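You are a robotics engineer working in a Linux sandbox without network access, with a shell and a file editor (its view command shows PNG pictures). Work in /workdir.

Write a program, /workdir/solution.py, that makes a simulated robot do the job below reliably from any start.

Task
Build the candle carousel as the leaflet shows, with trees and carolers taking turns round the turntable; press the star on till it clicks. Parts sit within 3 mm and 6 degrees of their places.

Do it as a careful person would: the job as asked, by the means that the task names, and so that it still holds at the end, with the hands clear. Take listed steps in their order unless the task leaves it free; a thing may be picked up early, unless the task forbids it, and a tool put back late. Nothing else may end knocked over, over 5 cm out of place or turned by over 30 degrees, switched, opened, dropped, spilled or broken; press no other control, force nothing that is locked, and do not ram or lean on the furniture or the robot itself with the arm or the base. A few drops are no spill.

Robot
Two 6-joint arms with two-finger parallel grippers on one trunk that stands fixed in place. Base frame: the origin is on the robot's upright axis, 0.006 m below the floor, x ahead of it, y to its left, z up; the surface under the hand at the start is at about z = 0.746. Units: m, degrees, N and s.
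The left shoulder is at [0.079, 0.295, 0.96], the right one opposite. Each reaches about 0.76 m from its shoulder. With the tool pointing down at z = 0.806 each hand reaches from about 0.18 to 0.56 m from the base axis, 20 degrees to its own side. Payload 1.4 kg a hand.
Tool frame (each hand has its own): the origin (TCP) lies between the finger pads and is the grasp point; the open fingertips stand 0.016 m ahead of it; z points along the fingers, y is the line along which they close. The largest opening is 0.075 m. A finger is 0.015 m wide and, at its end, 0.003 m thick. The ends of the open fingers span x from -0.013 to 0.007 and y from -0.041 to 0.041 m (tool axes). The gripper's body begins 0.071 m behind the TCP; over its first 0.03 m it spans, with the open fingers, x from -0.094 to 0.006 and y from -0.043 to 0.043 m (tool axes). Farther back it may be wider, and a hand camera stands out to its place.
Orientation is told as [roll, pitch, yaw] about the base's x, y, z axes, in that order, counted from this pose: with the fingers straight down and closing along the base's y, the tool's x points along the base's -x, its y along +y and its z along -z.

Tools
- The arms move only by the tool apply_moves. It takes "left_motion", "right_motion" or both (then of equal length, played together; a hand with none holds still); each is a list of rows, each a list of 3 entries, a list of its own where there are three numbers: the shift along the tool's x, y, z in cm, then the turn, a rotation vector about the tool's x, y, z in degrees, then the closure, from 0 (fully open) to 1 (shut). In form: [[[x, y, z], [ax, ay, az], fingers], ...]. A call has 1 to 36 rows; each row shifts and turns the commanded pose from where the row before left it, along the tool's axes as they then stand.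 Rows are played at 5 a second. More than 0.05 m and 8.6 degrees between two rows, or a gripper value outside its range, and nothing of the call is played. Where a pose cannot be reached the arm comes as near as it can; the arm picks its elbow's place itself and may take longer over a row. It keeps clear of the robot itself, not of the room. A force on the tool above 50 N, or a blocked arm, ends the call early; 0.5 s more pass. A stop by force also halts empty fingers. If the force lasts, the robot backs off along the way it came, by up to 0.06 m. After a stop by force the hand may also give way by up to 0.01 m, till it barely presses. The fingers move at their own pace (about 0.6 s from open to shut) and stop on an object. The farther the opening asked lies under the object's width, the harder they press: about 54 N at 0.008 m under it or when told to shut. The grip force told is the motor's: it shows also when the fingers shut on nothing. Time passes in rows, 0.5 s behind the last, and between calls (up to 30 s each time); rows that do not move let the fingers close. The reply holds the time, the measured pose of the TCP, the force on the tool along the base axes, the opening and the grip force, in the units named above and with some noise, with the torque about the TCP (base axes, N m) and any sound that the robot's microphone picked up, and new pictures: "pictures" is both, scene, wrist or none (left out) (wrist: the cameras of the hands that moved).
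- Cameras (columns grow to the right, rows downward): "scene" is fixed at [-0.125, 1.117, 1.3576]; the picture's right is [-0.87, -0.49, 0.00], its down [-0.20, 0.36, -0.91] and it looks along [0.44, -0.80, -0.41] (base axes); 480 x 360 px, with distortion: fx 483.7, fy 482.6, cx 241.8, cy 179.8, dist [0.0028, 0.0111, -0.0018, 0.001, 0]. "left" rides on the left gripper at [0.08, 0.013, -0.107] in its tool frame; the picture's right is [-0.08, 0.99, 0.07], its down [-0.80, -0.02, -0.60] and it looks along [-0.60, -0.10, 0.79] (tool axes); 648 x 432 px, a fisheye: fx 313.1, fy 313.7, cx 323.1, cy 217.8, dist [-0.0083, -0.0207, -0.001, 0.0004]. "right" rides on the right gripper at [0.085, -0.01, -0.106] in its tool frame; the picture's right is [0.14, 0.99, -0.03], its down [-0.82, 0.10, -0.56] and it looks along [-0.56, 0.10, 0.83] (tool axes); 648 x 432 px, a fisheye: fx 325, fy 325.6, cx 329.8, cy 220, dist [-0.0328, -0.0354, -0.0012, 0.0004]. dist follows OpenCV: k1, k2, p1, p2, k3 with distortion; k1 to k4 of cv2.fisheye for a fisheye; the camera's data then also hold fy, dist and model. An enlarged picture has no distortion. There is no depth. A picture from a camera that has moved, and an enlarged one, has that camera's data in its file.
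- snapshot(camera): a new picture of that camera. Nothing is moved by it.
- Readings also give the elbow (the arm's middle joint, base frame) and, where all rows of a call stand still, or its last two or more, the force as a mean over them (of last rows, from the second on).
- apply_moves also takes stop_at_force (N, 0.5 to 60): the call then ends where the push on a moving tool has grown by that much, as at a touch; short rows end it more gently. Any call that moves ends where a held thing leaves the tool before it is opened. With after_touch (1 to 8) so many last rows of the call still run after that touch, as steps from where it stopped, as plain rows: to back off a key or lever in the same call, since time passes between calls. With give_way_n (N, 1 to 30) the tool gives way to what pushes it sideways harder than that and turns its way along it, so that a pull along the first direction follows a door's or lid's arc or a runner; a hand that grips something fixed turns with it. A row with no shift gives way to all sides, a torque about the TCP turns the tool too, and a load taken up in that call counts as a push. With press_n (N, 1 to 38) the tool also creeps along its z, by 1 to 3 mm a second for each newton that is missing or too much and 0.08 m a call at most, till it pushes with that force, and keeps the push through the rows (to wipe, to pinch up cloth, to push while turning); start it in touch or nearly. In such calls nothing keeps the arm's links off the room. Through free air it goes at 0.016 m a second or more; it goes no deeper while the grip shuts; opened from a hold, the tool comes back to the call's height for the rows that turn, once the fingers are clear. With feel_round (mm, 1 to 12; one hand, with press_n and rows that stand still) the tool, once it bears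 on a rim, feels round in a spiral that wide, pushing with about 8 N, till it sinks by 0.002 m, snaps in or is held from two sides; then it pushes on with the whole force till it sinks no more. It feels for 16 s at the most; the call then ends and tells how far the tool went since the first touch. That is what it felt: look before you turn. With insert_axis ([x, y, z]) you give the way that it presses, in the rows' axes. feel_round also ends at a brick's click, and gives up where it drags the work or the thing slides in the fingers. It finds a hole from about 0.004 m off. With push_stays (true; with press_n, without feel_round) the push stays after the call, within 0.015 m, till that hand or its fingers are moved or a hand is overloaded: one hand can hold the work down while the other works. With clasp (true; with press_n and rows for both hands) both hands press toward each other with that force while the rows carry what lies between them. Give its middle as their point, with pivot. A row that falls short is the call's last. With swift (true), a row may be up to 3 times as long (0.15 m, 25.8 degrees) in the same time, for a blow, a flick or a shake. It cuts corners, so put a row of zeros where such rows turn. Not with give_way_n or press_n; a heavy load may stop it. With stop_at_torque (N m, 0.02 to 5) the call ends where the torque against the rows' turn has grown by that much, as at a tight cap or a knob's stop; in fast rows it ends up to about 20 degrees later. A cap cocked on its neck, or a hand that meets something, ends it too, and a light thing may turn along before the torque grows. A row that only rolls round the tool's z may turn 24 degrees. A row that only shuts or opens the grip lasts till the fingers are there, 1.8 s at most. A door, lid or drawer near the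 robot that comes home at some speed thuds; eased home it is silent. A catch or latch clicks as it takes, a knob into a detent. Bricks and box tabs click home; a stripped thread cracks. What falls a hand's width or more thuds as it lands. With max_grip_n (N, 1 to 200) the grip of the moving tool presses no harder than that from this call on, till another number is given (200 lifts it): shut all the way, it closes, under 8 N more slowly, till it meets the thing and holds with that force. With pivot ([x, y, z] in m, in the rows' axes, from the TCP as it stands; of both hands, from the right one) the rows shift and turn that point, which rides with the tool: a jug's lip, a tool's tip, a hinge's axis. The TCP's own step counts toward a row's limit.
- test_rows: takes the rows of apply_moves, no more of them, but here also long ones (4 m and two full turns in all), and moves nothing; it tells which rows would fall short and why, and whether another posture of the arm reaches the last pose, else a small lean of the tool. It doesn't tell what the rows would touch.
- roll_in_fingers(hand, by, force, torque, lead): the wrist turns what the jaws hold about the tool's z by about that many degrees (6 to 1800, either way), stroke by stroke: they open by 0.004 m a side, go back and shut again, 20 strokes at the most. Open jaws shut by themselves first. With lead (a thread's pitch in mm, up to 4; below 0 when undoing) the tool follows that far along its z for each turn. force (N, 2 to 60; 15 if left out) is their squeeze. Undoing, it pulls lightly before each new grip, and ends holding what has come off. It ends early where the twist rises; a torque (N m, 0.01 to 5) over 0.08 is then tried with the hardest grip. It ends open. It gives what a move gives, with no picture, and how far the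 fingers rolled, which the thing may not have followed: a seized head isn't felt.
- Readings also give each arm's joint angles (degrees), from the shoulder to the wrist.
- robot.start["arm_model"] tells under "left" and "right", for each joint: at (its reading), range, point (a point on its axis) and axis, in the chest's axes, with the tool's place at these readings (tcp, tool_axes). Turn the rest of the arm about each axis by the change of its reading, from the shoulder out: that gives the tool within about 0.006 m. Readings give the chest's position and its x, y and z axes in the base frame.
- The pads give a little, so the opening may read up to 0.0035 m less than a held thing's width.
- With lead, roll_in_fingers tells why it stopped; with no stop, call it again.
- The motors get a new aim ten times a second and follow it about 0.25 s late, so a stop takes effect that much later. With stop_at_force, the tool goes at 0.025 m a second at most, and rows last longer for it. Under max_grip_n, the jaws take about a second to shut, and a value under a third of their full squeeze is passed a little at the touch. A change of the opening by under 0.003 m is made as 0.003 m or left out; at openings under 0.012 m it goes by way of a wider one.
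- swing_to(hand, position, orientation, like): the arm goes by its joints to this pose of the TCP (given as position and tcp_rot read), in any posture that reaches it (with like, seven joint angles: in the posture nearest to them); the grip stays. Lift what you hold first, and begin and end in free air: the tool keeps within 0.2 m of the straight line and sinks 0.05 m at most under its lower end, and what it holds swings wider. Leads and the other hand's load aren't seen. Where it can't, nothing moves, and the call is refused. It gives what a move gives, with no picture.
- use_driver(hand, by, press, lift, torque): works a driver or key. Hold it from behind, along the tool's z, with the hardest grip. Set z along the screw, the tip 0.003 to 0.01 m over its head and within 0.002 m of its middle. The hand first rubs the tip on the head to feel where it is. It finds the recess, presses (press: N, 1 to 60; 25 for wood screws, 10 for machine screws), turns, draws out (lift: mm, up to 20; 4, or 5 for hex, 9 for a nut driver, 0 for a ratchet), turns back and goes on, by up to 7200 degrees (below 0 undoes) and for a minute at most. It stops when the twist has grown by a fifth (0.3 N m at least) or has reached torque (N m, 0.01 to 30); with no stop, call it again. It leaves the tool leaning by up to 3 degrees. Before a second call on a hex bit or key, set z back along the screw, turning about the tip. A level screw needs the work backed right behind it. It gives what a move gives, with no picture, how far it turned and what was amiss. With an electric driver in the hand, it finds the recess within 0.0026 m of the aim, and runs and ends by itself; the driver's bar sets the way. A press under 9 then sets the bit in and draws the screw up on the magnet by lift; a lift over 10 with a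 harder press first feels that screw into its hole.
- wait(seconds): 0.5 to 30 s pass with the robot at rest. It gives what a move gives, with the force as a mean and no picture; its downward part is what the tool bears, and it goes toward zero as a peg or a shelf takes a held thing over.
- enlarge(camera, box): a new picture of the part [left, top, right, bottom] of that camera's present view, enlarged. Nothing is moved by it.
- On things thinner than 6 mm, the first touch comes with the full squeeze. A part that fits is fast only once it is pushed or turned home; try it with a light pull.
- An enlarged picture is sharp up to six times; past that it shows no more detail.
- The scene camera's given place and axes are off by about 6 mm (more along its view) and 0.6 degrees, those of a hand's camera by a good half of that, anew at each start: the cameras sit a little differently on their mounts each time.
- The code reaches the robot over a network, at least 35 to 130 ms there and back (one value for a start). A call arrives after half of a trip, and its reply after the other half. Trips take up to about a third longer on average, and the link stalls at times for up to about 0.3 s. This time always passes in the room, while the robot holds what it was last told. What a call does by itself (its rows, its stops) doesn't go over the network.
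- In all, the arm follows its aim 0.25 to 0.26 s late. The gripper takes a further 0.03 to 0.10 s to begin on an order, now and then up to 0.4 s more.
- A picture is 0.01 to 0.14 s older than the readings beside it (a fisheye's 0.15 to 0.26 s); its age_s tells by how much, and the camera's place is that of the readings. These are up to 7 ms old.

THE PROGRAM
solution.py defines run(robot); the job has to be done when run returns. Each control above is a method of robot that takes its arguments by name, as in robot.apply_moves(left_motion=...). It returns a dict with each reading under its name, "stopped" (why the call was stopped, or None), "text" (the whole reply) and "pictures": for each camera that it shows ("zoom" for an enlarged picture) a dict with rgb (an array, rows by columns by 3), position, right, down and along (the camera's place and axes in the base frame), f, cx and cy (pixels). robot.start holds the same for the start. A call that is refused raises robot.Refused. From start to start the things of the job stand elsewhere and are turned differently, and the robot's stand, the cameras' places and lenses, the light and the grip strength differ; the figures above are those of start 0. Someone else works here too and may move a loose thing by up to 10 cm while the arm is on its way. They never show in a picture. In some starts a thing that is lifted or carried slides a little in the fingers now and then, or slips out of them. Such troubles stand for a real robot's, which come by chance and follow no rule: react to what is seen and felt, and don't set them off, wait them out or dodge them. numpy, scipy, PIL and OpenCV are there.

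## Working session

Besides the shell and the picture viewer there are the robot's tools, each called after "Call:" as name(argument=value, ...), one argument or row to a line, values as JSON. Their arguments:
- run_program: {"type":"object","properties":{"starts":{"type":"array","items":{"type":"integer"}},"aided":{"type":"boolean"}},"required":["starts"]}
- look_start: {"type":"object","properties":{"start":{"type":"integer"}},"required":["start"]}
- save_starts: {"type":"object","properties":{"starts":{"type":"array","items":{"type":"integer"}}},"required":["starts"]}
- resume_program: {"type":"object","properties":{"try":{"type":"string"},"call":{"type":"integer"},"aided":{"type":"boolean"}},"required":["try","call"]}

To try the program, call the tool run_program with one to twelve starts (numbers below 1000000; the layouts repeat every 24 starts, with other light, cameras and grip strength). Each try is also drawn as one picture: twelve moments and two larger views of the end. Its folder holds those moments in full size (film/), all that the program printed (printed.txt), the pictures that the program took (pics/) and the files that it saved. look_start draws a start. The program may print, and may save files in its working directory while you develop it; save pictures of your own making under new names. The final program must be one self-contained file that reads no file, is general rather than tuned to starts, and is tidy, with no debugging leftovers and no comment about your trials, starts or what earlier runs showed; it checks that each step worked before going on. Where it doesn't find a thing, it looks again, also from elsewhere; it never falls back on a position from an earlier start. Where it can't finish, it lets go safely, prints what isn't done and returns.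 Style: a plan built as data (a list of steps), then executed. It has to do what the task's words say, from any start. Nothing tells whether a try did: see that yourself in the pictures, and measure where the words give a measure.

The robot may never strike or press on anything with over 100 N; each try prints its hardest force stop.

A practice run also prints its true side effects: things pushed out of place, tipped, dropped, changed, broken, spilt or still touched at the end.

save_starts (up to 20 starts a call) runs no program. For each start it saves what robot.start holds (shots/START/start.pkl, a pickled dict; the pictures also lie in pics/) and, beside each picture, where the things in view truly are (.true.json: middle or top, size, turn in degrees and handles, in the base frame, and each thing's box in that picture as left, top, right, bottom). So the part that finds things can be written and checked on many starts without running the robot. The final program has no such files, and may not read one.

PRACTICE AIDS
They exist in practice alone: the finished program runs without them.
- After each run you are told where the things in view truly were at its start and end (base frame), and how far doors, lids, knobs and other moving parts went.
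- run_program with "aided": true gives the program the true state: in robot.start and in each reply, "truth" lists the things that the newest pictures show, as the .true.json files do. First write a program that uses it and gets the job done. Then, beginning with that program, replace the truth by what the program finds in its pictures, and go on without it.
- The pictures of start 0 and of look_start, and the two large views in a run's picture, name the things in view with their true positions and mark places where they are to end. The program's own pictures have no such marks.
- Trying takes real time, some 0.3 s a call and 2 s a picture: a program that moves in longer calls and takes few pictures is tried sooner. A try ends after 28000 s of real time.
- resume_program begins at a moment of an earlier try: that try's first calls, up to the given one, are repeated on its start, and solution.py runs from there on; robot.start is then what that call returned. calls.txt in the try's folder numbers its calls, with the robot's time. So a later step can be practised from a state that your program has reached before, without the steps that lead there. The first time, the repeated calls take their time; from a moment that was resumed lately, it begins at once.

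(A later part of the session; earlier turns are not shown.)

Call:
run_program(
  starts=[12,13,14,15,16,17,18,19,20,21,22,23],
  aided=true,
)

```text
start 12: the program ran to its end; ended at 57 s after 40 calls; force stops 0; side effects: none; picture: runs/014_start12/film.png
truly, at the start (base frame, m): carousel base middle [0.435, 0.133, 0.756], turned -87.0 degrees; carousel turntable middle [0.311, -0.26, 0.767], turned -82.0 degrees; green fir tree middle [0.292, 0.358, 0.773], turned 11.0 degrees; red caroler middle [0.335, 0.393, 0.771], turned 144.0 degrees; green fir tree middle [0.251, 0.323, 0.767], turned 153.0 degrees; red caroler middle [0.268, 0.433, 0.771], turned 8.0 degrees; carousel pillar middle [0.433, 0.44, 0.808], turned 80.0 degrees; carousel candle middle [0.396, 0.443, 0.78], turned -5.0 degrees; carousel pillar middle [0.456, 0.39, 0.808], turned -169.0 degrees; carousel candle middle [0.399, 0.388, 0.78], turned 141.0 degrees; carousel pillar middle [0.459, 0.335, 0.808], turned 179.0 degrees; carousel candle middle [0.375, 0.323, 0.78], turned -40.0 degrees; carousel pillar middle [0.462, 0.279, 0.808], turned -87.0 degrees; carousel candle middle [0.404, 0.277, 0.78], turned -87.0 degrees; carousel cross middle [0.318, -0.113, 0.758], turned 96.0 degrees; carousel spindle middle [0.268, 0.398, 0.822], turned -169.0 degrees
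truly, at the end (base frame, m): carousel base middle [0.435, 0.133, 0.756], turned -87.0 degrees; carousel turntable middle [0.311, -0.26, 0.767], turned -82.0 degrees; green fir tree middle [0.292, 0.358, 0.773], turned 11.0 degrees; red caroler middle [0.335, 0.393, 0.771], turned 144.0 degrees; green fir tree middle [0.251, 0.323, 0.767], turned 153.0 degrees; red caroler middle [0.268, 0.433, 0.771], turned 8.0 degrees; carousel pillar middle [0.433, 0.44, 0.808], turned 80.0 degrees; carousel candle middle [0.396, 0.443, 0.78], turned -5.0 degrees; carousel pillar middle [0.456, 0.39, 0.808], turned -169.0 degrees; carousel candle middle [0.399, 0.388, 0.78], turned 141.0 degrees; carousel pillar middle [0.459, 0.335, 0.808], turned 179.0 degrees; carousel candle middle [0.375, 0.323, 0.78], turned -40.0 degrees; carousel pillar middle [0.462, 0.279, 0.808], turned -87.0 degrees; carousel candle middle [0.404, 0.277, 0.78], turned -87.0 degrees; carousel cross middle [0.318, -0.113, 0.758], turned 96.0 degrees; carousel spindle middle [0.268, 0.398, 0.822], turned -169.0 degrees

start 13: the program ran to its end; ended at 59 s after 40 calls; force stops 0; side effects: none; picture: runs/014_start13/film.png
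truly, at the start (base frame, m): carousel base middle [0.506, -0.023, 0.755], turned -105.0 degrees; carousel turntable middle [0.284, -0.344, 0.766], turned -136.0 degrees; green fir tree middle [0.434, 0.364, 0.766], turned 90.0 degrees; red caroler middle [0.478, 0.341, 0.764], turned -10.0 degrees; green fir tree middle [0.505, 0.377, 0.766], turned -83.0 degrees; red caroler middle [0.405, 0.241, 0.769], turned -11.0 degrees; carousel pillar middle [0.595, 0.283, 0.806], turned 161.0 degrees; carousel candle middle [0.539, 0.292, 0.778], turned -17.0 degrees; carousel pillar middle [0.586, 0.23, 0.806], turned 143.0 degrees; carousel candle middle [0.507, 0.226, 0.778], turned -165.0 degrees; carousel pillar middle [0.577, 0.176, 0.806], turned -37.0 degrees; carousel candle middle [0.522, 0.185, 0.778], turned -32.0 degrees; carousel pillar middle [0.568, 0.122, 0.806], turned -99.0 degrees; carousel candle middle [0.513, 0.131, 0.778], turned -99.0 degrees; carousel cross middle [0.346, -0.214, 0.757], turned -101.0 degrees; carousel spindle middle [0.422, 0.265, 0.819], turned 28.0 degrees
truly, at the end (base frame, m): carousel base middle [0.506, -0.023, 0.755], turned -105.0 degrees; carousel turntable middle [0.284, -0.344, 0.766], turned -136.0 degrees; green fir tree middle [0.434, 0.364, 0.766], turned 90.0 degrees; red caroler middle [0.478, 0.341, 0.764], turned -10.0 degrees; green fir tree middle [0.505, 0.377, 0.766], turned -83.0 degrees; red caroler middle [0.405, 0.241, 0.769], turned -11.0 degrees; carousel pillar middle [0.595, 0.283, 0.806], turned 161.0 degrees; carousel candle middle [0.539, 0.292, 0.778], turned -17.0 degrees; carousel pillar middle [0.586, 0.23, 0.806], turned 143.0 degrees; carousel candle middle [0.507, 0.226, 0.778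], turned -165.0 degrees; carousel pillar middle [0.577, 0.176, 0.806], turned -37.0 degrees; carousel candle middle [0.522, 0.185, 0.778], turned -32.0 degrees; carousel pillar middle [0.568, 0.122, 0.806], turned -99.0 degrees; carousel candle middle [0.513, 0.131, 0.778], turned -99.0 degrees; carousel cross middle [0.346, -0.214, 0.757], turned -101.0 degrees; carousel spindle middle [0.422, 0.265, 0.819], turned 28.0 degrees

start 14: the program ran to its end; ended at 64 s after 40 calls; force stops 0; side effects: none; picture: runs/014_start14/film.png
truly, at the start (base frame, m): carousel base middle [0.471, -0.05, 0.748], turned -85.0 degrees; carousel turntable middle [0.319, -0.406, 0.759], turned -105.0 degrees; green fir tree middle [0.325, 0.336, 0.759], turned 62.0 degrees; red caroler middle [0.428, 0.316, 0.757], turned -87.0 degrees; green fir tree middle [0.262, 0.173, 0.759], turned 39.0 degrees; red caroler middle [0.387, 0.292, 0.762], turned -23.0 degrees; carousel pillar middle [0.535, 0.25, 0.799], turned 23.0 degrees; carousel candle middle [0.46, 0.269, 0.771], turned 15.0 degrees; carousel pillar middle [0.51, 0.21, 0.799], turned -156.0 degrees; carousel candle middle [0.455, 0.215, 0.771], turned -179.0 degrees; carousel pillar middle [0.505, 0.156, 0.799], turned -28.0 degrees; carousel candle middle [0.427, 0.153, 0.771], turned 91.0 degrees; carousel pillar middle [0.5, 0.102, 0.799], turned -95.0 degrees; carousel candle middle [0.445, 0.107, 0.771], turned -95.0 degrees; carousel cross middle [0.352, -0.305, 0.75], turned -105.0 degrees; carousel spindle middle [0.328, 0.261, 0.812], turned 52.0 degrees
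truly, at the end (base frame, m): carousel base middle [0.471, -0.05, 0.748], turned -85.0 degrees; carousel turntable middle [0.319, -0.406, 0.759], turned -105.0 degrees; green fir tree middle [0.325, 0.336, 0.759], turned 62.0 degrees; red caroler middle [0.428, 0.316, 0.757], turned -87.0 degrees; green fir tree middle [0.262, 0.173, 0.759], turned 39.0 degrees; red caroler middle [0.387, 0.292, 0.762], turned -23.0 degrees; carousel pillar middle [0.535, 0.25, 0.799], turned 23.0 degrees; carousel candle middle [0.46, 0.269, 0.771], turned 15.0 degrees; carousel pillar middle [0.51, 0.21, 0.799], turned -156.0 degrees; carousel candle middle [0.455, 0.215, 0.771], turned -179.0 degrees; carousel pillar middle [0.505, 0.156, 0.799], turned -28.0 degrees; carousel candle middle [0.427, 0.153, 0.771], turned 91.0 degrees; carousel pillar middle [0.5, 0.102, 0.799], turned -95.0 degrees; carousel candle middle [0.445, 0.107, 0.771], turned -95.0 degrees; carousel cross middle [0.352, -0.305, 0.75], turned -105.0 degrees; carousel spindle middle [0.328, 0.261, 0.812], turned 52.0 degrees

start 15: the program ran to its end; ended at 55 s after 40 calls; force stops 0; side effects: none; picture: runs/014_start15/film.png
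truly, at the start (base frame, m): carousel base middle [0.512, -0.054, 0.758], turned -103.0 degrees; carousel turntable middle [0.316, -0.399, 0.763], turned 154.0 degrees; green fir tree middle [0.462, 0.214, 0.774], turned -162.0 degrees; red caroler middle [0.452, 0.31, 0.772], turned 12.0 degrees; green fir tree middle [0.464, 0.12, 0.774], turned -103.0 degrees; red caroler middle [0.5, 0.296, 0.772], turned 180.0 degrees; carousel pillar middle [0.589, 0.272, 0.809], turned 93.0 degrees; carousel candle middle [0.553, 0.266, 0.781], turned -115.0 degrees; carousel pillar middle [0.596, 0.201, 0.809], turned 70.0 degrees; carousel candle middle [0.541, 0.213, 0.781], turned 139.0 degrees; carousel pillar middle [0.584, 0.148, 0.809], turned 165.0 degrees; carousel candle middle [0.529, 0.16, 0.781], turned 75.0 degrees; carousel pillar middle [0.572, 0.095, 0.809], turned -103.0 degrees; carousel candle middle [0.517, 0.107, 0.781], turned -103.0 degrees; carousel cross middle [0.326, -0.187, 0.76], turned 162.0 degrees; carousel spindle middle [0.44, 0.284, 0.822], turned -136.0 degrees
truly, at the end (base frame, m): carousel base middle [0.512, -0.054, 0.758], turned -103.0 degrees; carousel turntable middle [0.316, -0.399, 0.763], turned 154.0 degrees; green fir tree middle [0.462, 0.214, 0.774], turned -162.0 degrees; red caroler middle [0.452, 0.31, 0.772], turned 12.0 degrees; green fir tree middle [0.464, 0.12, 0.774], turned -103.0 degrees; red caroler middle [0.5, 0.296, 0.772], turned 180.0 degrees; carousel pillar middle [0.589, 0.272, 0.809], turned 93.0 degrees; carousel candle middle [0.553, 0.266, 0.781], turned -115.0 degrees; carousel pillar middle [0.596, 0.201, 0.809], turned 70.0 degrees; carousel candle middle [0.541, 0.213, 0.781], turned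 139.0 degrees; carousel pillar middle [0.584, 0.148, 0.809], turned 165.0 degrees; carousel candle middle [0.529, 0.16, 0.781], turned 75.0 degrees; carousel pillar middle [0.572, 0.095, 0.809], turned -103.0 degrees; carousel candle middle [0.517, 0.107, 0.781], turned -103.0 degrees; carousel cross middle [0.326, -0.187, 0.76], turned 162.0 degrees; carousel spindle middle [0.44, 0.284, 0.822], turned -136.0 degrees

start 16: the program ran to its end; ended at 63 s after 45 calls; force stops 0; side effects: none; picture: runs/014_start16/film.png
truly, at the start (base frame, m): carousel base middle [0.555, 0.022, 0.765], turned -83.0 degrees; carousel turntable middle [0.486, -0.361, 0.777], turned 64.0 degrees; green fir tree middle [0.392, 0.369, 0.783], turned -1.0 degrees; red caroler middle [0.457, 0.275, 0.781], turned 23.0 degrees; green fir tree middle [0.286, 0.233, 0.777], turned -104.0 degrees; red caroler middle [0.48, 0.406, 0.774], turned 156.0 degrees; carousel pillar middle [0.536, 0.368, 0.821], turned 136.0 degrees; carousel candle middle [0.474, 0.361, 0.79], turned 29.0 degrees; carousel pillar middle [0.543, 0.308, 0.821], turned 79.0 degrees; carousel candle middle [0.481, 0.301, 0.79], turned -15.0 degrees; carousel pillar middle [0.55, 0.248, 0.821], turned 11.0 degrees; carousel candle middle [0.488, 0.241, 0.79], turned 76.0 degrees; carousel pillar middle [0.557, 0.188, 0.821], turned -83.0 degrees; carousel candle middle [0.495, 0.181, 0.79], turned -83.0 degrees; carousel cross middle [0.468, -0.243, 0.767], turned -78.0 degrees; carousel spindle middle [0.358, 0.316, 0.836], turned -17.0 degrees
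truly, at the end (base frame, m): carousel base middle [0.555, 0.022, 0.765], turned -83.0 degrees; carousel turntable middle [0.486, -0.361, 0.777], turned 64.0 degrees; green fir tree middle [0.392, 0.369, 0.783], turned -1.0 degrees; red caroler middle [0.457, 0.275, 0.781], turned 23.0 degrees; green fir tree middle [0.286, 0.233, 0.777], turned -104.0 degrees; red caroler middle [0.48, 0.406, 0.774], turned 156.0 degrees; carousel pillar middle [0.536, 0.368, 0.821], turned 136.0 degrees; carousel candle middle [0.474, 0.361, 0.79], turned 29.0 degrees; carousel pillar middle [0.543, 0.308, 0.821], turned 79.0 degrees; carousel candle middle [0.481, 0.301, 0.79], turned -15.0 degrees; carousel pillar middle [0.55, 0.248, 0.821], turned 11.0 degrees; carousel candle middle [0.488, 0.241, 0.79], turned 76.0 degrees; carousel pillar middle [0.557, 0.188, 0.821], turned -83.0 degrees; carousel candle middle [0.495, 0.181, 0.79], turned -83.0 degrees; carousel cross middle [0.468, -0.243, 0.767], turned -78.0 degrees; carousel spindle middle [0.358, 0.316, 0.836], turned -17.0 degrees

start 17: the program ran to its end; ended at 65 s after 40 calls; force stops 0; side effects: none; picture: runs/014_start17/film.png
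truly, at the start (base frame, m): carousel base middle [0.382, 0.01, 0.746], turned -88.0 degrees; carousel turntable middle [0.281, -0.349, 0.756], turned 0.0 degrees; green fir tree middle [0.258, 0.338, 0.763], turned 80.0 degrees; red caroler middle [0.202, 0.327, 0.761], turned 8.0 degrees; green fir tree middle [0.194, 0.167, 0.757], turned 82.0 degrees; red caroler middle [0.191, 0.366, 0.755], turned -106.0 degrees; carousel pillar middle [0.389, 0.33, 0.798], turned -51.0 degrees; carousel candle middle [0.332, 0.326, 0.77], turned 83.0 degrees; carousel pillar middle [0.372, 0.286, 0.798], turned 62.0 degrees; carousel candle middle [0.337, 0.271, 0.77], turned 1.0 degrees; carousel pillar middle [0.398, 0.221, 0.798], turned 113.0 degrees; carousel candle middle [0.341, 0.216, 0.77], turned -128.0 degrees; carousel pillar middle [0.402, 0.166, 0.798], turned -85.0 degrees; carousel candle middle [0.345, 0.162, 0.77], turned -85.0 degrees; carousel cross middle [0.295, -0.192, 0.748], turned 4.0 degrees; carousel spindle middle [0.222, 0.309, 0.811], turned 165.0 degrees
truly, at the end (base frame, m): carousel base middle [0.382, 0.01, 0.746], turned -88.0 degrees; carousel turntable middle [0.281, -0.349, 0.756], turned 0.0 degrees; green fir tree middle [0.258, 0.338, 0.763], turned 80.0 degrees; red caroler middle [0.202, 0.327, 0.761], turned 8.0 degrees; green fir tree middle [0.194, 0.167, 0.757], turned 82.0 degrees; red caroler middle [0.191, 0.366, 0.755], turned -106.0 degrees; carousel pillar middle [0.389, 0.33, 0.798], turned -51.0 degrees; carousel candle middle [0.332, 0.326, 0.77], turned 83.0 degrees; carousel pillar middle [0.372, 0.286, 0.798], turned 62.0 degrees; carousel candle middle [0.337, 0.271, 0.77], turned 1.0 degrees; carousel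 pillar middle [0.398, 0.221, 0.798], turned 113.0 degrees; carousel candle middle [0.341, 0.216, 0.77], turned -128.0 degrees; carousel pillar middle [0.402, 0.166, 0.798], turned -85.0 degrees; carousel candle middle [0.345, 0.162, 0.77], turned -85.0 degrees; carousel cross middle [0.295, -0.192, 0.748], turned 4.0 degrees; carousel spindle middle [0.222, 0.309, 0.811], turned 165.0 degrees

start 18: the program ran to its end; ended at 67 s after 42 calls; force stops 0; side effects: none; picture: runs/014_start18/film.png
truly, at the start (base frame, m): carousel base middle [0.543, -0.058, 0.764], turned -100.0 degrees; carousel turntable middle [0.311, -0.44, 0.775], turned -25.0 degrees; green fir tree middle [0.514, 0.347, 0.776], turned 22.0 degrees; red caroler middle [0.386, 0.354, 0.759], turned -94.0 degrees; green fir tree middle [0.368, 0.178, 0.776], turned -48.0 degrees; red caroler middle [0.57, 0.338, 0.773], turned -168.0 degrees; carousel pillar middle [0.596, 0.287, 0.819], turned 15.0 degrees; carousel candle middle [0.562, 0.288, 0.789], turned -164.0 degrees; carousel pillar middle [0.612, 0.219, 0.819], turned -39.0 degrees; carousel candle middle [0.552, 0.229, 0.789], turned -67.0 degrees; carousel pillar middle [0.602, 0.16, 0.819], turned -102.0 degrees; carousel candle middle [0.541, 0.171, 0.789], turned -78.0 degrees; carousel pillar middle [0.592, 0.102, 0.819], turned -100.0 degrees; carousel candle middle [0.531, 0.112, 0.789], turned -100.0 degrees; carousel cross middle [0.336, -0.266, 0.766], turned -12.0 degrees; carousel spindle middle [0.422, 0.292, 0.834], turned 104.0 degrees
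truly, at the end (base frame, m): carousel base middle [0.543, -0.058, 0.764], turned -100.0 degrees; carousel turntable middle [0.311, -0.44, 0.775], turned -25.0 degrees; green fir tree middle [0.514, 0.347, 0.776], turned 22.0 degrees; red caroler middle [0.386, 0.354, 0.759], turned -94.0 degrees; green fir tree middle [0.368, 0.178, 0.776], turned -48.0 degrees; red caroler middle [0.57, 0.338, 0.773], turned -168.0 degrees; carousel pillar middle [0.596, 0.287, 0.819], turned 15.0 degrees; carousel candle middle [0.562, 0.288, 0.789], turned -164.0 degrees; carousel pillar middle [0.612, 0.219, 0.819], turned -39.0 degrees; carousel candle middle [0.552, 0.229, 0.789], turned -67.0 degrees; carousel pillar middle [0.602, 0.16, 0.819], turned -102.0 degrees; carousel candle middle [0.541, 0.171, 0.789], turned -78.0 degrees; carousel pillar middle [0.592, 0.102, 0.819], turned -100.0 degrees; carousel candle middle [0.531, 0.112, 0.789], turned -100.0 degrees; carousel cross middle [0.336, -0.266, 0.766], turned -12.0 degrees; carousel spindle middle [0.422, 0.292, 0.834], turned 104.0 degrees

start 19: the program ran to its end; ended at 56 s after 40 calls; force stops 0; side effects: none; picture: runs/014_start19/film.png
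truly, at the start (base frame, m): carousel base middle [0.51, 0.053, 0.757], turned -94.0 degrees; carousel turntable middle [0.336, -0.309, 0.767], turned -8.0 degrees; green fir tree middle [0.461, 0.434, 0.768], turned -130.0 degrees; red caroler middle [0.391, 0.364, 0.771], turned -101.0 degrees; green fir tree middle [0.271, 0.276, 0.768], turned 73.0 degrees; red caroler middle [0.326, 0.378, 0.771], turned -144.0 degrees; carousel pillar middle [0.489, 0.377, 0.809], turned 101.0 degrees; carousel candle middle [0.451, 0.38, 0.78], turned -120.0 degrees; carousel pillar middle [0.49, 0.318, 0.809], turned -123.0 degrees; carousel candle middle [0.452, 0.324, 0.78], turned 17.0 degrees; carousel pillar middle [0.49, 0.276, 0.809], turned 112.0 degrees; carousel candle middle [0.454, 0.269, 0.78], turned 7.0 degrees; carousel pillar middle [0.513, 0.215, 0.809], turned -88.0 degrees; carousel candle middle [0.455, 0.213, 0.78], turned -88.0 degrees; carousel cross middle [0.39, -0.191, 0.759], turned -6.0 degrees; carousel spindle middle [0.34, 0.349, 0.822], turned -128.0 degrees
truly, at the end (base frame, m): carousel base middle [0.51, 0.053, 0.757], turned -94.0 degrees; carousel turntable middle [0.336, -0.309, 0.767], turned -8.0 degrees; green fir tree middle [0.461, 0.434, 0.768], turned -130.0 degrees; red caroler middle [0.391, 0.364, 0.771], turned -101.0 degrees; green fir tree middle [0.271, 0.276, 0.768], turned 73.0 degrees; red caroler middle [0.326, 0.378, 0.771], turned -144.0 degrees; carousel pillar middle [0.489, 0.377, 0.809], turned 101.0 degrees; carousel candle middle [0.451, 0.38, 0.78], turned -120.0 degrees; carousel pillar middle [0.49, 0.318, 0.809], turned -123.0 degrees; carousel candle middle [0.452, 0.324, 0.78], turned 17.0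 degrees; carousel pillar middle [0.49, 0.276, 0.809], turned 112.0 degrees; carousel candle middle [0.454, 0.269, 0.78], turned 7.0 degrees; carousel pillar middle [0.513, 0.215, 0.809], turned -88.0 degrees; carousel candle middle [0.455, 0.213, 0.78], turned -88.0 degrees; carousel cross middle [0.39, -0.191, 0.759], turned -6.0 degrees; carousel spindle middle [0.34, 0.349, 0.822], turned -128.0 degrees

start 20: the program ran to its end; ended at 63 s after 40 calls; force stops 0; side effects: none; picture: runs/014_start20/film.png
truly, at the start (base frame, m): carousel base middle [0.402, 0.081, 0.759], turned -89.0 degrees; carousel turntable middle [0.275, -0.292, 0.772], turned -81.0 degrees; green fir tree middle [0.333, 0.517, 0.754], turned -3.0 degrees; red caroler middle [0.225, 0.503, 0.754], turned 0.0 degrees; green fir tree middle [0.164, 0.478, 0.771], turned 151.0 degrees; red caroler middle [0.285, 0.326, 0.775], turned 169.0 degrees; carousel pillar middle [0.418, 0.427, 0.816], turned -152.0 degrees; carousel candle middle [0.355, 0.426, 0.785], turned 132.0 degrees; carousel pillar middle [0.419, 0.366, 0.816], turned -137.0 degrees; carousel candle middle [0.356, 0.365, 0.785], turned 121.0 degrees; carousel pillar middle [0.42, 0.306, 0.816], turned 15.0 degrees; carousel candle middle [0.357, 0.305, 0.785], turned 160.0 degrees; carousel pillar middle [0.421, 0.245, 0.816], turned -89.0 degrees; carousel candle middle [0.358, 0.244, 0.785], turned -89.0 degrees; carousel cross middle [0.227, -0.162, 0.762], turned 101.0 degrees; carousel spindle middle [0.234, 0.393, 0.831], turned -63.0 degrees
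truly, at the end (base frame, m): carousel base middle [0.402, 0.081, 0.759], turned -89.0 degrees; carousel turntable middle [0.275, -0.292, 0.772], turned -81.0 degrees; green fir tree middle [0.333, 0.517, 0.754], turned -3.0 degrees; red caroler middle [0.225, 0.503, 0.754], turned 0.0 degrees; green fir tree middle [0.164, 0.478, 0.771], turned 151.0 degrees; red caroler middle [0.285, 0.326, 0.775], turned 169.0 degrees; carousel pillar middle [0.418, 0.427, 0.816], turned -152.0 degrees; carousel candle middle [0.355, 0.426, 0.785], turned 132.0 degrees; carousel pillar middle [0.419, 0.366, 0.816], turned -137.0 degrees; carousel candle middle [0.356, 0.365, 0.785], turned 121.0 degrees; carousel pillar middle [0.42, 0.306, 0.816], turned 15.0 degrees; carousel candle middle [0.357, 0.305, 0.785], turned 160.0 degrees; carousel pillar middle [0.421, 0.245, 0.816], turned -89.0 degrees; carousel candle middle [0.358, 0.244, 0.785], turned -89.0 degrees; carousel cross middle [0.227, -0.162, 0.762], turned 101.0 degrees; carousel spindle middle [0.234, 0.393, 0.831], turned -63.0 degrees

start 21: the program ran to its end; ended at 56 s after 40 calls; force stops 0; side effects: none; picture: runs/014_start21/film.png
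truly, at the start (base frame, m): carousel base middle [0.485, -0.169, 0.76], turned -106.0 degrees; carousel turntable middle [0.261, -0.49, 0.771], turned 110.0 degrees; green fir tree middle [0.411, 0.099, 0.776], turned -144.0 degrees; red caroler middle [0.383, 0.126, 0.774], turned -154.0 degrees; green fir tree middle [0.416, 0.02, 0.776], turned -104.0 degrees; red caroler middle [0.437, 0.24, 0.768], turned -159.0 degrees; carousel pillar middle [0.534, 0.15, 0.81], turned -78.0 degrees; carousel candle middle [0.506, 0.164, 0.783], turned -51.0 degrees; carousel pillar middle [0.548, 0.099, 0.81], turned -40.0 degrees; carousel candle middle [0.494, 0.112, 0.783], turned -86.0 degrees; carousel pillar middle [0.535, 0.046, 0.81], turned 18.0 degrees; carousel candle middle [0.481, 0.059, 0.783], turned 6.0 degrees; carousel pillar middle [0.522, -0.006, 0.81], turned -104.0 degrees; carousel candle middle [0.468, 0.007, 0.783], turned -104.0 degrees; carousel cross middle [0.279, -0.385, 0.762], turned 83.0 degrees; carousel spindle middle [0.379, 0.179, 0.823], turned 128.0 degrees
truly, at the end (base frame, m): carousel base middle [0.485, -0.169, 0.76], turned -106.0 degrees; carousel turntable middle [0.261, -0.49, 0.771], turned 110.0 degrees; green fir tree middle [0.411, 0.099, 0.776], turned -144.0 degrees; red caroler middle [0.383, 0.126, 0.774], turned -154.0 degrees; green fir tree middle [0.416, 0.02, 0.776], turned -104.0 degrees; red caroler middle [0.437, 0.24, 0.768], turned -159.0 degrees; carousel pillar middle [0.534, 0.15, 0.81], turned -78.0 degrees; carousel candle middle [0.506, 0.164, 0.783], turned -51.0 degrees; carousel pillar middle [0.548, 0.099, 0.81], turned -40.0 degrees; carousel candle middle [0.494, 0.112, 0.783], turned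 -86.0 degrees; carousel pillar middle [0.535, 0.046, 0.81], turned 18.0 degrees; carousel candle middle [0.481, 0.059, 0.783], turned 6.0 degrees; carousel pillar middle [0.522, -0.006, 0.81], turned -104.0 degrees; carousel candle middle [0.468, 0.007, 0.783], turned -104.0 degrees; carousel cross middle [0.279, -0.385, 0.762], turned 83.0 degrees; carousel spindle middle [0.379, 0.179, 0.823], turned 128.0 degrees

start 22: the program ran to its end; ended at 68 s after 40 calls; force stops 0; side effects: none; picture: runs/014_start22/film.png
truly, at the start (base frame, m): carousel base middle [0.418, -0.018, 0.762], turned -100.0 degrees; carousel turntable middle [0.266, -0.44, 0.767], turned -22.0 degrees; green fir tree middle [0.369, 0.306, 0.779], turned 113.0 degrees; red caroler middle [0.26, 0.304, 0.757], turned 71.0 degrees; green fir tree middle [0.227, 0.294, 0.773], turned 35.0 degrees; red caroler middle [0.31, 0.236, 0.777], turned 75.0 degrees; carousel pillar middle [0.491, 0.295, 0.814], turned -12.0 degrees; carousel candle middle [0.434, 0.301, 0.786], turned -145.0 degrees; carousel pillar middle [0.463, 0.234, 0.814], turned -150.0 degrees; carousel candle middle [0.428, 0.246, 0.786], turned -121.0 degrees; carousel pillar middle [0.458, 0.196, 0.814], turned 164.0 degrees; carousel candle middle [0.422, 0.19, 0.786], turned 2.0 degrees; carousel pillar middle [0.473, 0.128, 0.814], turned -96.0 degrees; carousel candle middle [0.416, 0.134, 0.786], turned -96.0 degrees; carousel cross middle [0.306, -0.219, 0.764], turned 87.0 degrees; carousel spindle middle [0.343, 0.27, 0.828], turned -47.0 degrees
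truly, at the end (base frame, m): carousel base middle [0.418, -0.018, 0.762], turned -100.0 degrees; carousel turntable middle [0.266, -0.44, 0.767], turned -22.0 degrees; green fir tree middle [0.369, 0.306, 0.779], turned 113.0 degrees; red caroler middle [0.26, 0.304, 0.757], turned 71.0 degrees; green fir tree middle [0.227, 0.294, 0.773], turned 35.0 degrees; red caroler middle [0.31, 0.236, 0.777], turned 75.0 degrees; carousel pillar middle [0.491, 0.295, 0.814], turned -12.0 degrees; carousel candle middle [0.434, 0.301, 0.786], turned -145.0 degrees; carousel pillar middle [0.463, 0.234, 0.814], turned -150.0 degrees; carousel candle middle [0.428, 0.246, 0.786], turned -121.0 degrees; carousel pillar middle [0.458, 0.196, 0.814], turned 164.0 degrees; carousel candle middle [0.422, 0.19, 0.786], turned 2.0 degrees; carousel pillar middle [0.473, 0.128, 0.814], turned -96.0 degrees; carousel candle middle [0.416, 0.134, 0.786], turned -96.0 degrees; carousel cross middle [0.306, -0.219, 0.764], turned 87.0 degrees; carousel spindle middle [0.343, 0.27, 0.828], turned -47.0 degrees

start 23: the program ran to its end; ended at 70 s after 42 calls; force stops 0; side effects: none; picture: runs/014_start23/film.png
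truly, at the start (base frame, m): carousel base middle [0.401, 0.017, 0.749], turned -75.0 degrees; carousel turntable middle [0.35, -0.373, 0.759], turned 145.0 degrees; green fir tree middle [0.213, 0.238, 0.76], turned 8.0 degrees; red caroler middle [0.356, 0.399, 0.757], turned 36.0 degrees; green fir tree middle [0.319, 0.171, 0.765], turned -82.0 degrees; red caroler middle [0.273, 0.213, 0.763], turned 88.0 degrees; carousel pillar middle [0.405, 0.348, 0.799], turned 26.0 degrees; carousel candle middle [0.349, 0.339, 0.772], turned 109.0 degrees; carousel pillar middle [0.39, 0.307, 0.799], turned -146.0 degrees; carousel candle middle [0.357, 0.286, 0.772], turned -47.0 degrees; carousel pillar middle [0.394, 0.244, 0.799], turned 67.0 degrees; carousel candle middle [0.346, 0.219, 0.772], turned -5.0 degrees; carousel pillar middle [0.428, 0.187, 0.799], turned -82.0 degrees; carousel candle middle [0.373, 0.179, 0.772], turned -82.0 degrees; carousel cross middle [0.369, -0.215, 0.751], turned -85.0 degrees; carousel spindle middle [0.247, 0.299, 0.813], turned -174.0 degrees
truly, at the end (base frame, m): carousel base middle [0.401, 0.017, 0.749], turned -75.0 degrees; carousel turntable middle [0.35, -0.373, 0.759], turned 145.0 degrees; green fir tree middle [0.213, 0.238, 0.76], turned 8.0 degrees; red caroler middle [0.356, 0.399, 0.757], turned 36.0 degrees; green fir tree middle [0.319, 0.171, 0.765], turned -82.0 degrees; red caroler middle [0.273, 0.213, 0.763], turned 88.0 degrees; carousel pillar middle [0.405, 0.348, 0.799], turned 26.0 degrees; carousel candle middle [0.349, 0.339, 0.772], turned 109.0 degrees; carousel pillar middle [0.39, 0.307, 0.799], turned -146.0 degrees; carousel candle middle [0.357, 0.286, 0.772], turned -47.0 degrees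; carousel pillar middle [0.394, 0.244, 0.799], turned 67.0 degrees; carousel candle middle [0.346, 0.219, 0.772], turned -5.0 degrees; carousel pillar middle [0.428, 0.187, 0.799], turned -82.0 degrees; carousel candle middle [0.373, 0.179, 0.772], turned -82.0 degrees; carousel cross middle [0.369, -0.215, 0.751], turned -85.0 degrees; carousel spindle middle [0.247, 0.299, 0.813], turned -174.0 degrees
```

```bash
cd /workdir && ls -la . src dev && wc -l src/*.py && ls runs | tr '\n' ' '
```

```text
.:
total 36
drwxr-xr-x  8 agent agent 4096 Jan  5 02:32 .
drwxr-xr-x 22 root  root  4096 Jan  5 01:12 ..
drwxr-xr-x  3 agent agent 4096 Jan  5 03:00 dev
drwxr-xr-x  2 agent agent 4096 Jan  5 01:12 pics
drwxr-xr-x 41 agent agent 4096 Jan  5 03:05 runs
drwxr-xr-x 42 agent agent 4096 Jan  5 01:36 shots
-rw-r--r--  1 agent agent  519 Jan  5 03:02 solution.py
drwxr-xr-x  2 agent agent 4096 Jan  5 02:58 src
drwxr-xr-x  3 agent agent 4096 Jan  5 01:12 start0

dev:
total 136940
drwxr-xr-x 3 agent agent     4096 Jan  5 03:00 .
drwxr-xr-x 8 agent agent     4096 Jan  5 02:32 ..
drwxr-xr-x 2 agent agent     4096 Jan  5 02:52 __pycache__
-rw-r--r-- 1 agent agent    79580 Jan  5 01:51 calib.pkl
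-rw-r--r-- 1 agent agent 84253760 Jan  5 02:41 close.pkl
-rw-r--r-- 1 agent agent     1536 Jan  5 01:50 f_base.py
-rw-r--r-- 1 agent agent     1025 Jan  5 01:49 f_base2.py
-rw-r--r-- 1 agent agent     2120 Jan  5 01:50 f_base3.py
-rw-r--r-- 1 agent agent     1595 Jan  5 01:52 f_fing.py
-rw-r--r-- 1 agent agent      339 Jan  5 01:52 f_fing0.py
-rw-r--r-- 1 agent agent      678 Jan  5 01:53 f_fric.py
-rw-r--r-- 1 agent agent      520 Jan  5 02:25 f_hand.py
-rw-r--r-- 1 agent agent     1798 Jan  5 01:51 f_kin.py
-rw-r--r-- 1 agent agent     1260 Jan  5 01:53 f_lay.py
-rw-r--r-- 1 agent agent      904 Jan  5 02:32 fake.py
-rw-r--r-- 1 agent agent     2256 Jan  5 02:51 harness.py
-rw-r--r-- 1 agent agent      592 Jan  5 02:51 jl.py
-rw-r--r-- 1 agent agent      188 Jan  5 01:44 load.py
-rw-r--r-- 1 agent agent      410 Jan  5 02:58 mk_survey.py
-rwxr-xr-x 1 agent agent      673 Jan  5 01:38 mont.py
-rw-r--r-- 1 agent agent      738 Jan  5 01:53 plot.py
-rw-r--r-- 1 agent agent     4341 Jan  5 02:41 shapes.py
-rw-r--r-- 1 agent agent 55764571 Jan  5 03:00 survey.pkl
-rw-r--r-- 1 agent agent      605 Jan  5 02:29 t_base.py
-rw-r--r-- 1 agent agent     1345 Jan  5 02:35 t_cal.py
-rw-r--r-- 1 agent agent      726 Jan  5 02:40 t_cal2.py
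-rw-r--r-- 1 agent agent      885 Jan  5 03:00 t_find.py
-rw-r--r-- 1 agent agent      826 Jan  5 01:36 truth.py
-rw-r--r-- 1 agent agent     5050 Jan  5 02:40 viz.py
-rw-r--r-- 1 agent agent     2829 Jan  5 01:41 xlib.py

src:
total 88
drwxr-xr-x 2 agent agent  4096 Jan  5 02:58 .
drwxr-xr-x 8 agent agent  4096 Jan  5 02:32 ..
-rw-r--r-- 1 agent agent  3083 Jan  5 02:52 a_geometry.py
-rw-r--r-- 1 agent agent  2558 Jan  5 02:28 b_arm.py
-rw-r--r-- 1 agent agent  9889 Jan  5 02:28 c_shapes.py
-rw-r--r-- 1 agent agent  6131 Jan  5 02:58 d_kit.py
-rw-r--r-- 1 agent agent 15213 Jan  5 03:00 e_pictures.py
-rw-r--r-- 1 agent agent 10702 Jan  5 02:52 f_arms.py
-rw-r--r-- 1 agent agent  4169 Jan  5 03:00 g_finding.py
-rw-r--r-- 1 agent agent  4182 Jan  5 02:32 h_planning.py
-rw-r--r-- 1 agent agent  6380 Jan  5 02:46 i_bench.py
  115 src/a_geometry.py
   51 src/b_arm.py
  221 src/c_shapes.py
  117 src/d_kit.py
  270 src/e_pictures.py
  205 src/f_arms.py
   81 src/g_finding.py
   84 src/h_planning.py
  123 src/i_bench.py
 1267 total
003_start1 004_start1 005_start0 006_start0 007_start0 007_start1 007_start5 008_start20 008_start6 009_start20 010_start11 010_start20 011_start0 011_start1 011_start10 011_start11 011_start2 011_start3 011_start4 011_start5 011_start6 011_start7 011_start8 011_start9 012_start10 012_start7 013_start7 014_start12 014_start13 014_start14 014_start15 014_start16 014_start17 014_start18 014_start19 014_start20 014_start21 014_start22 014_start23 
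```

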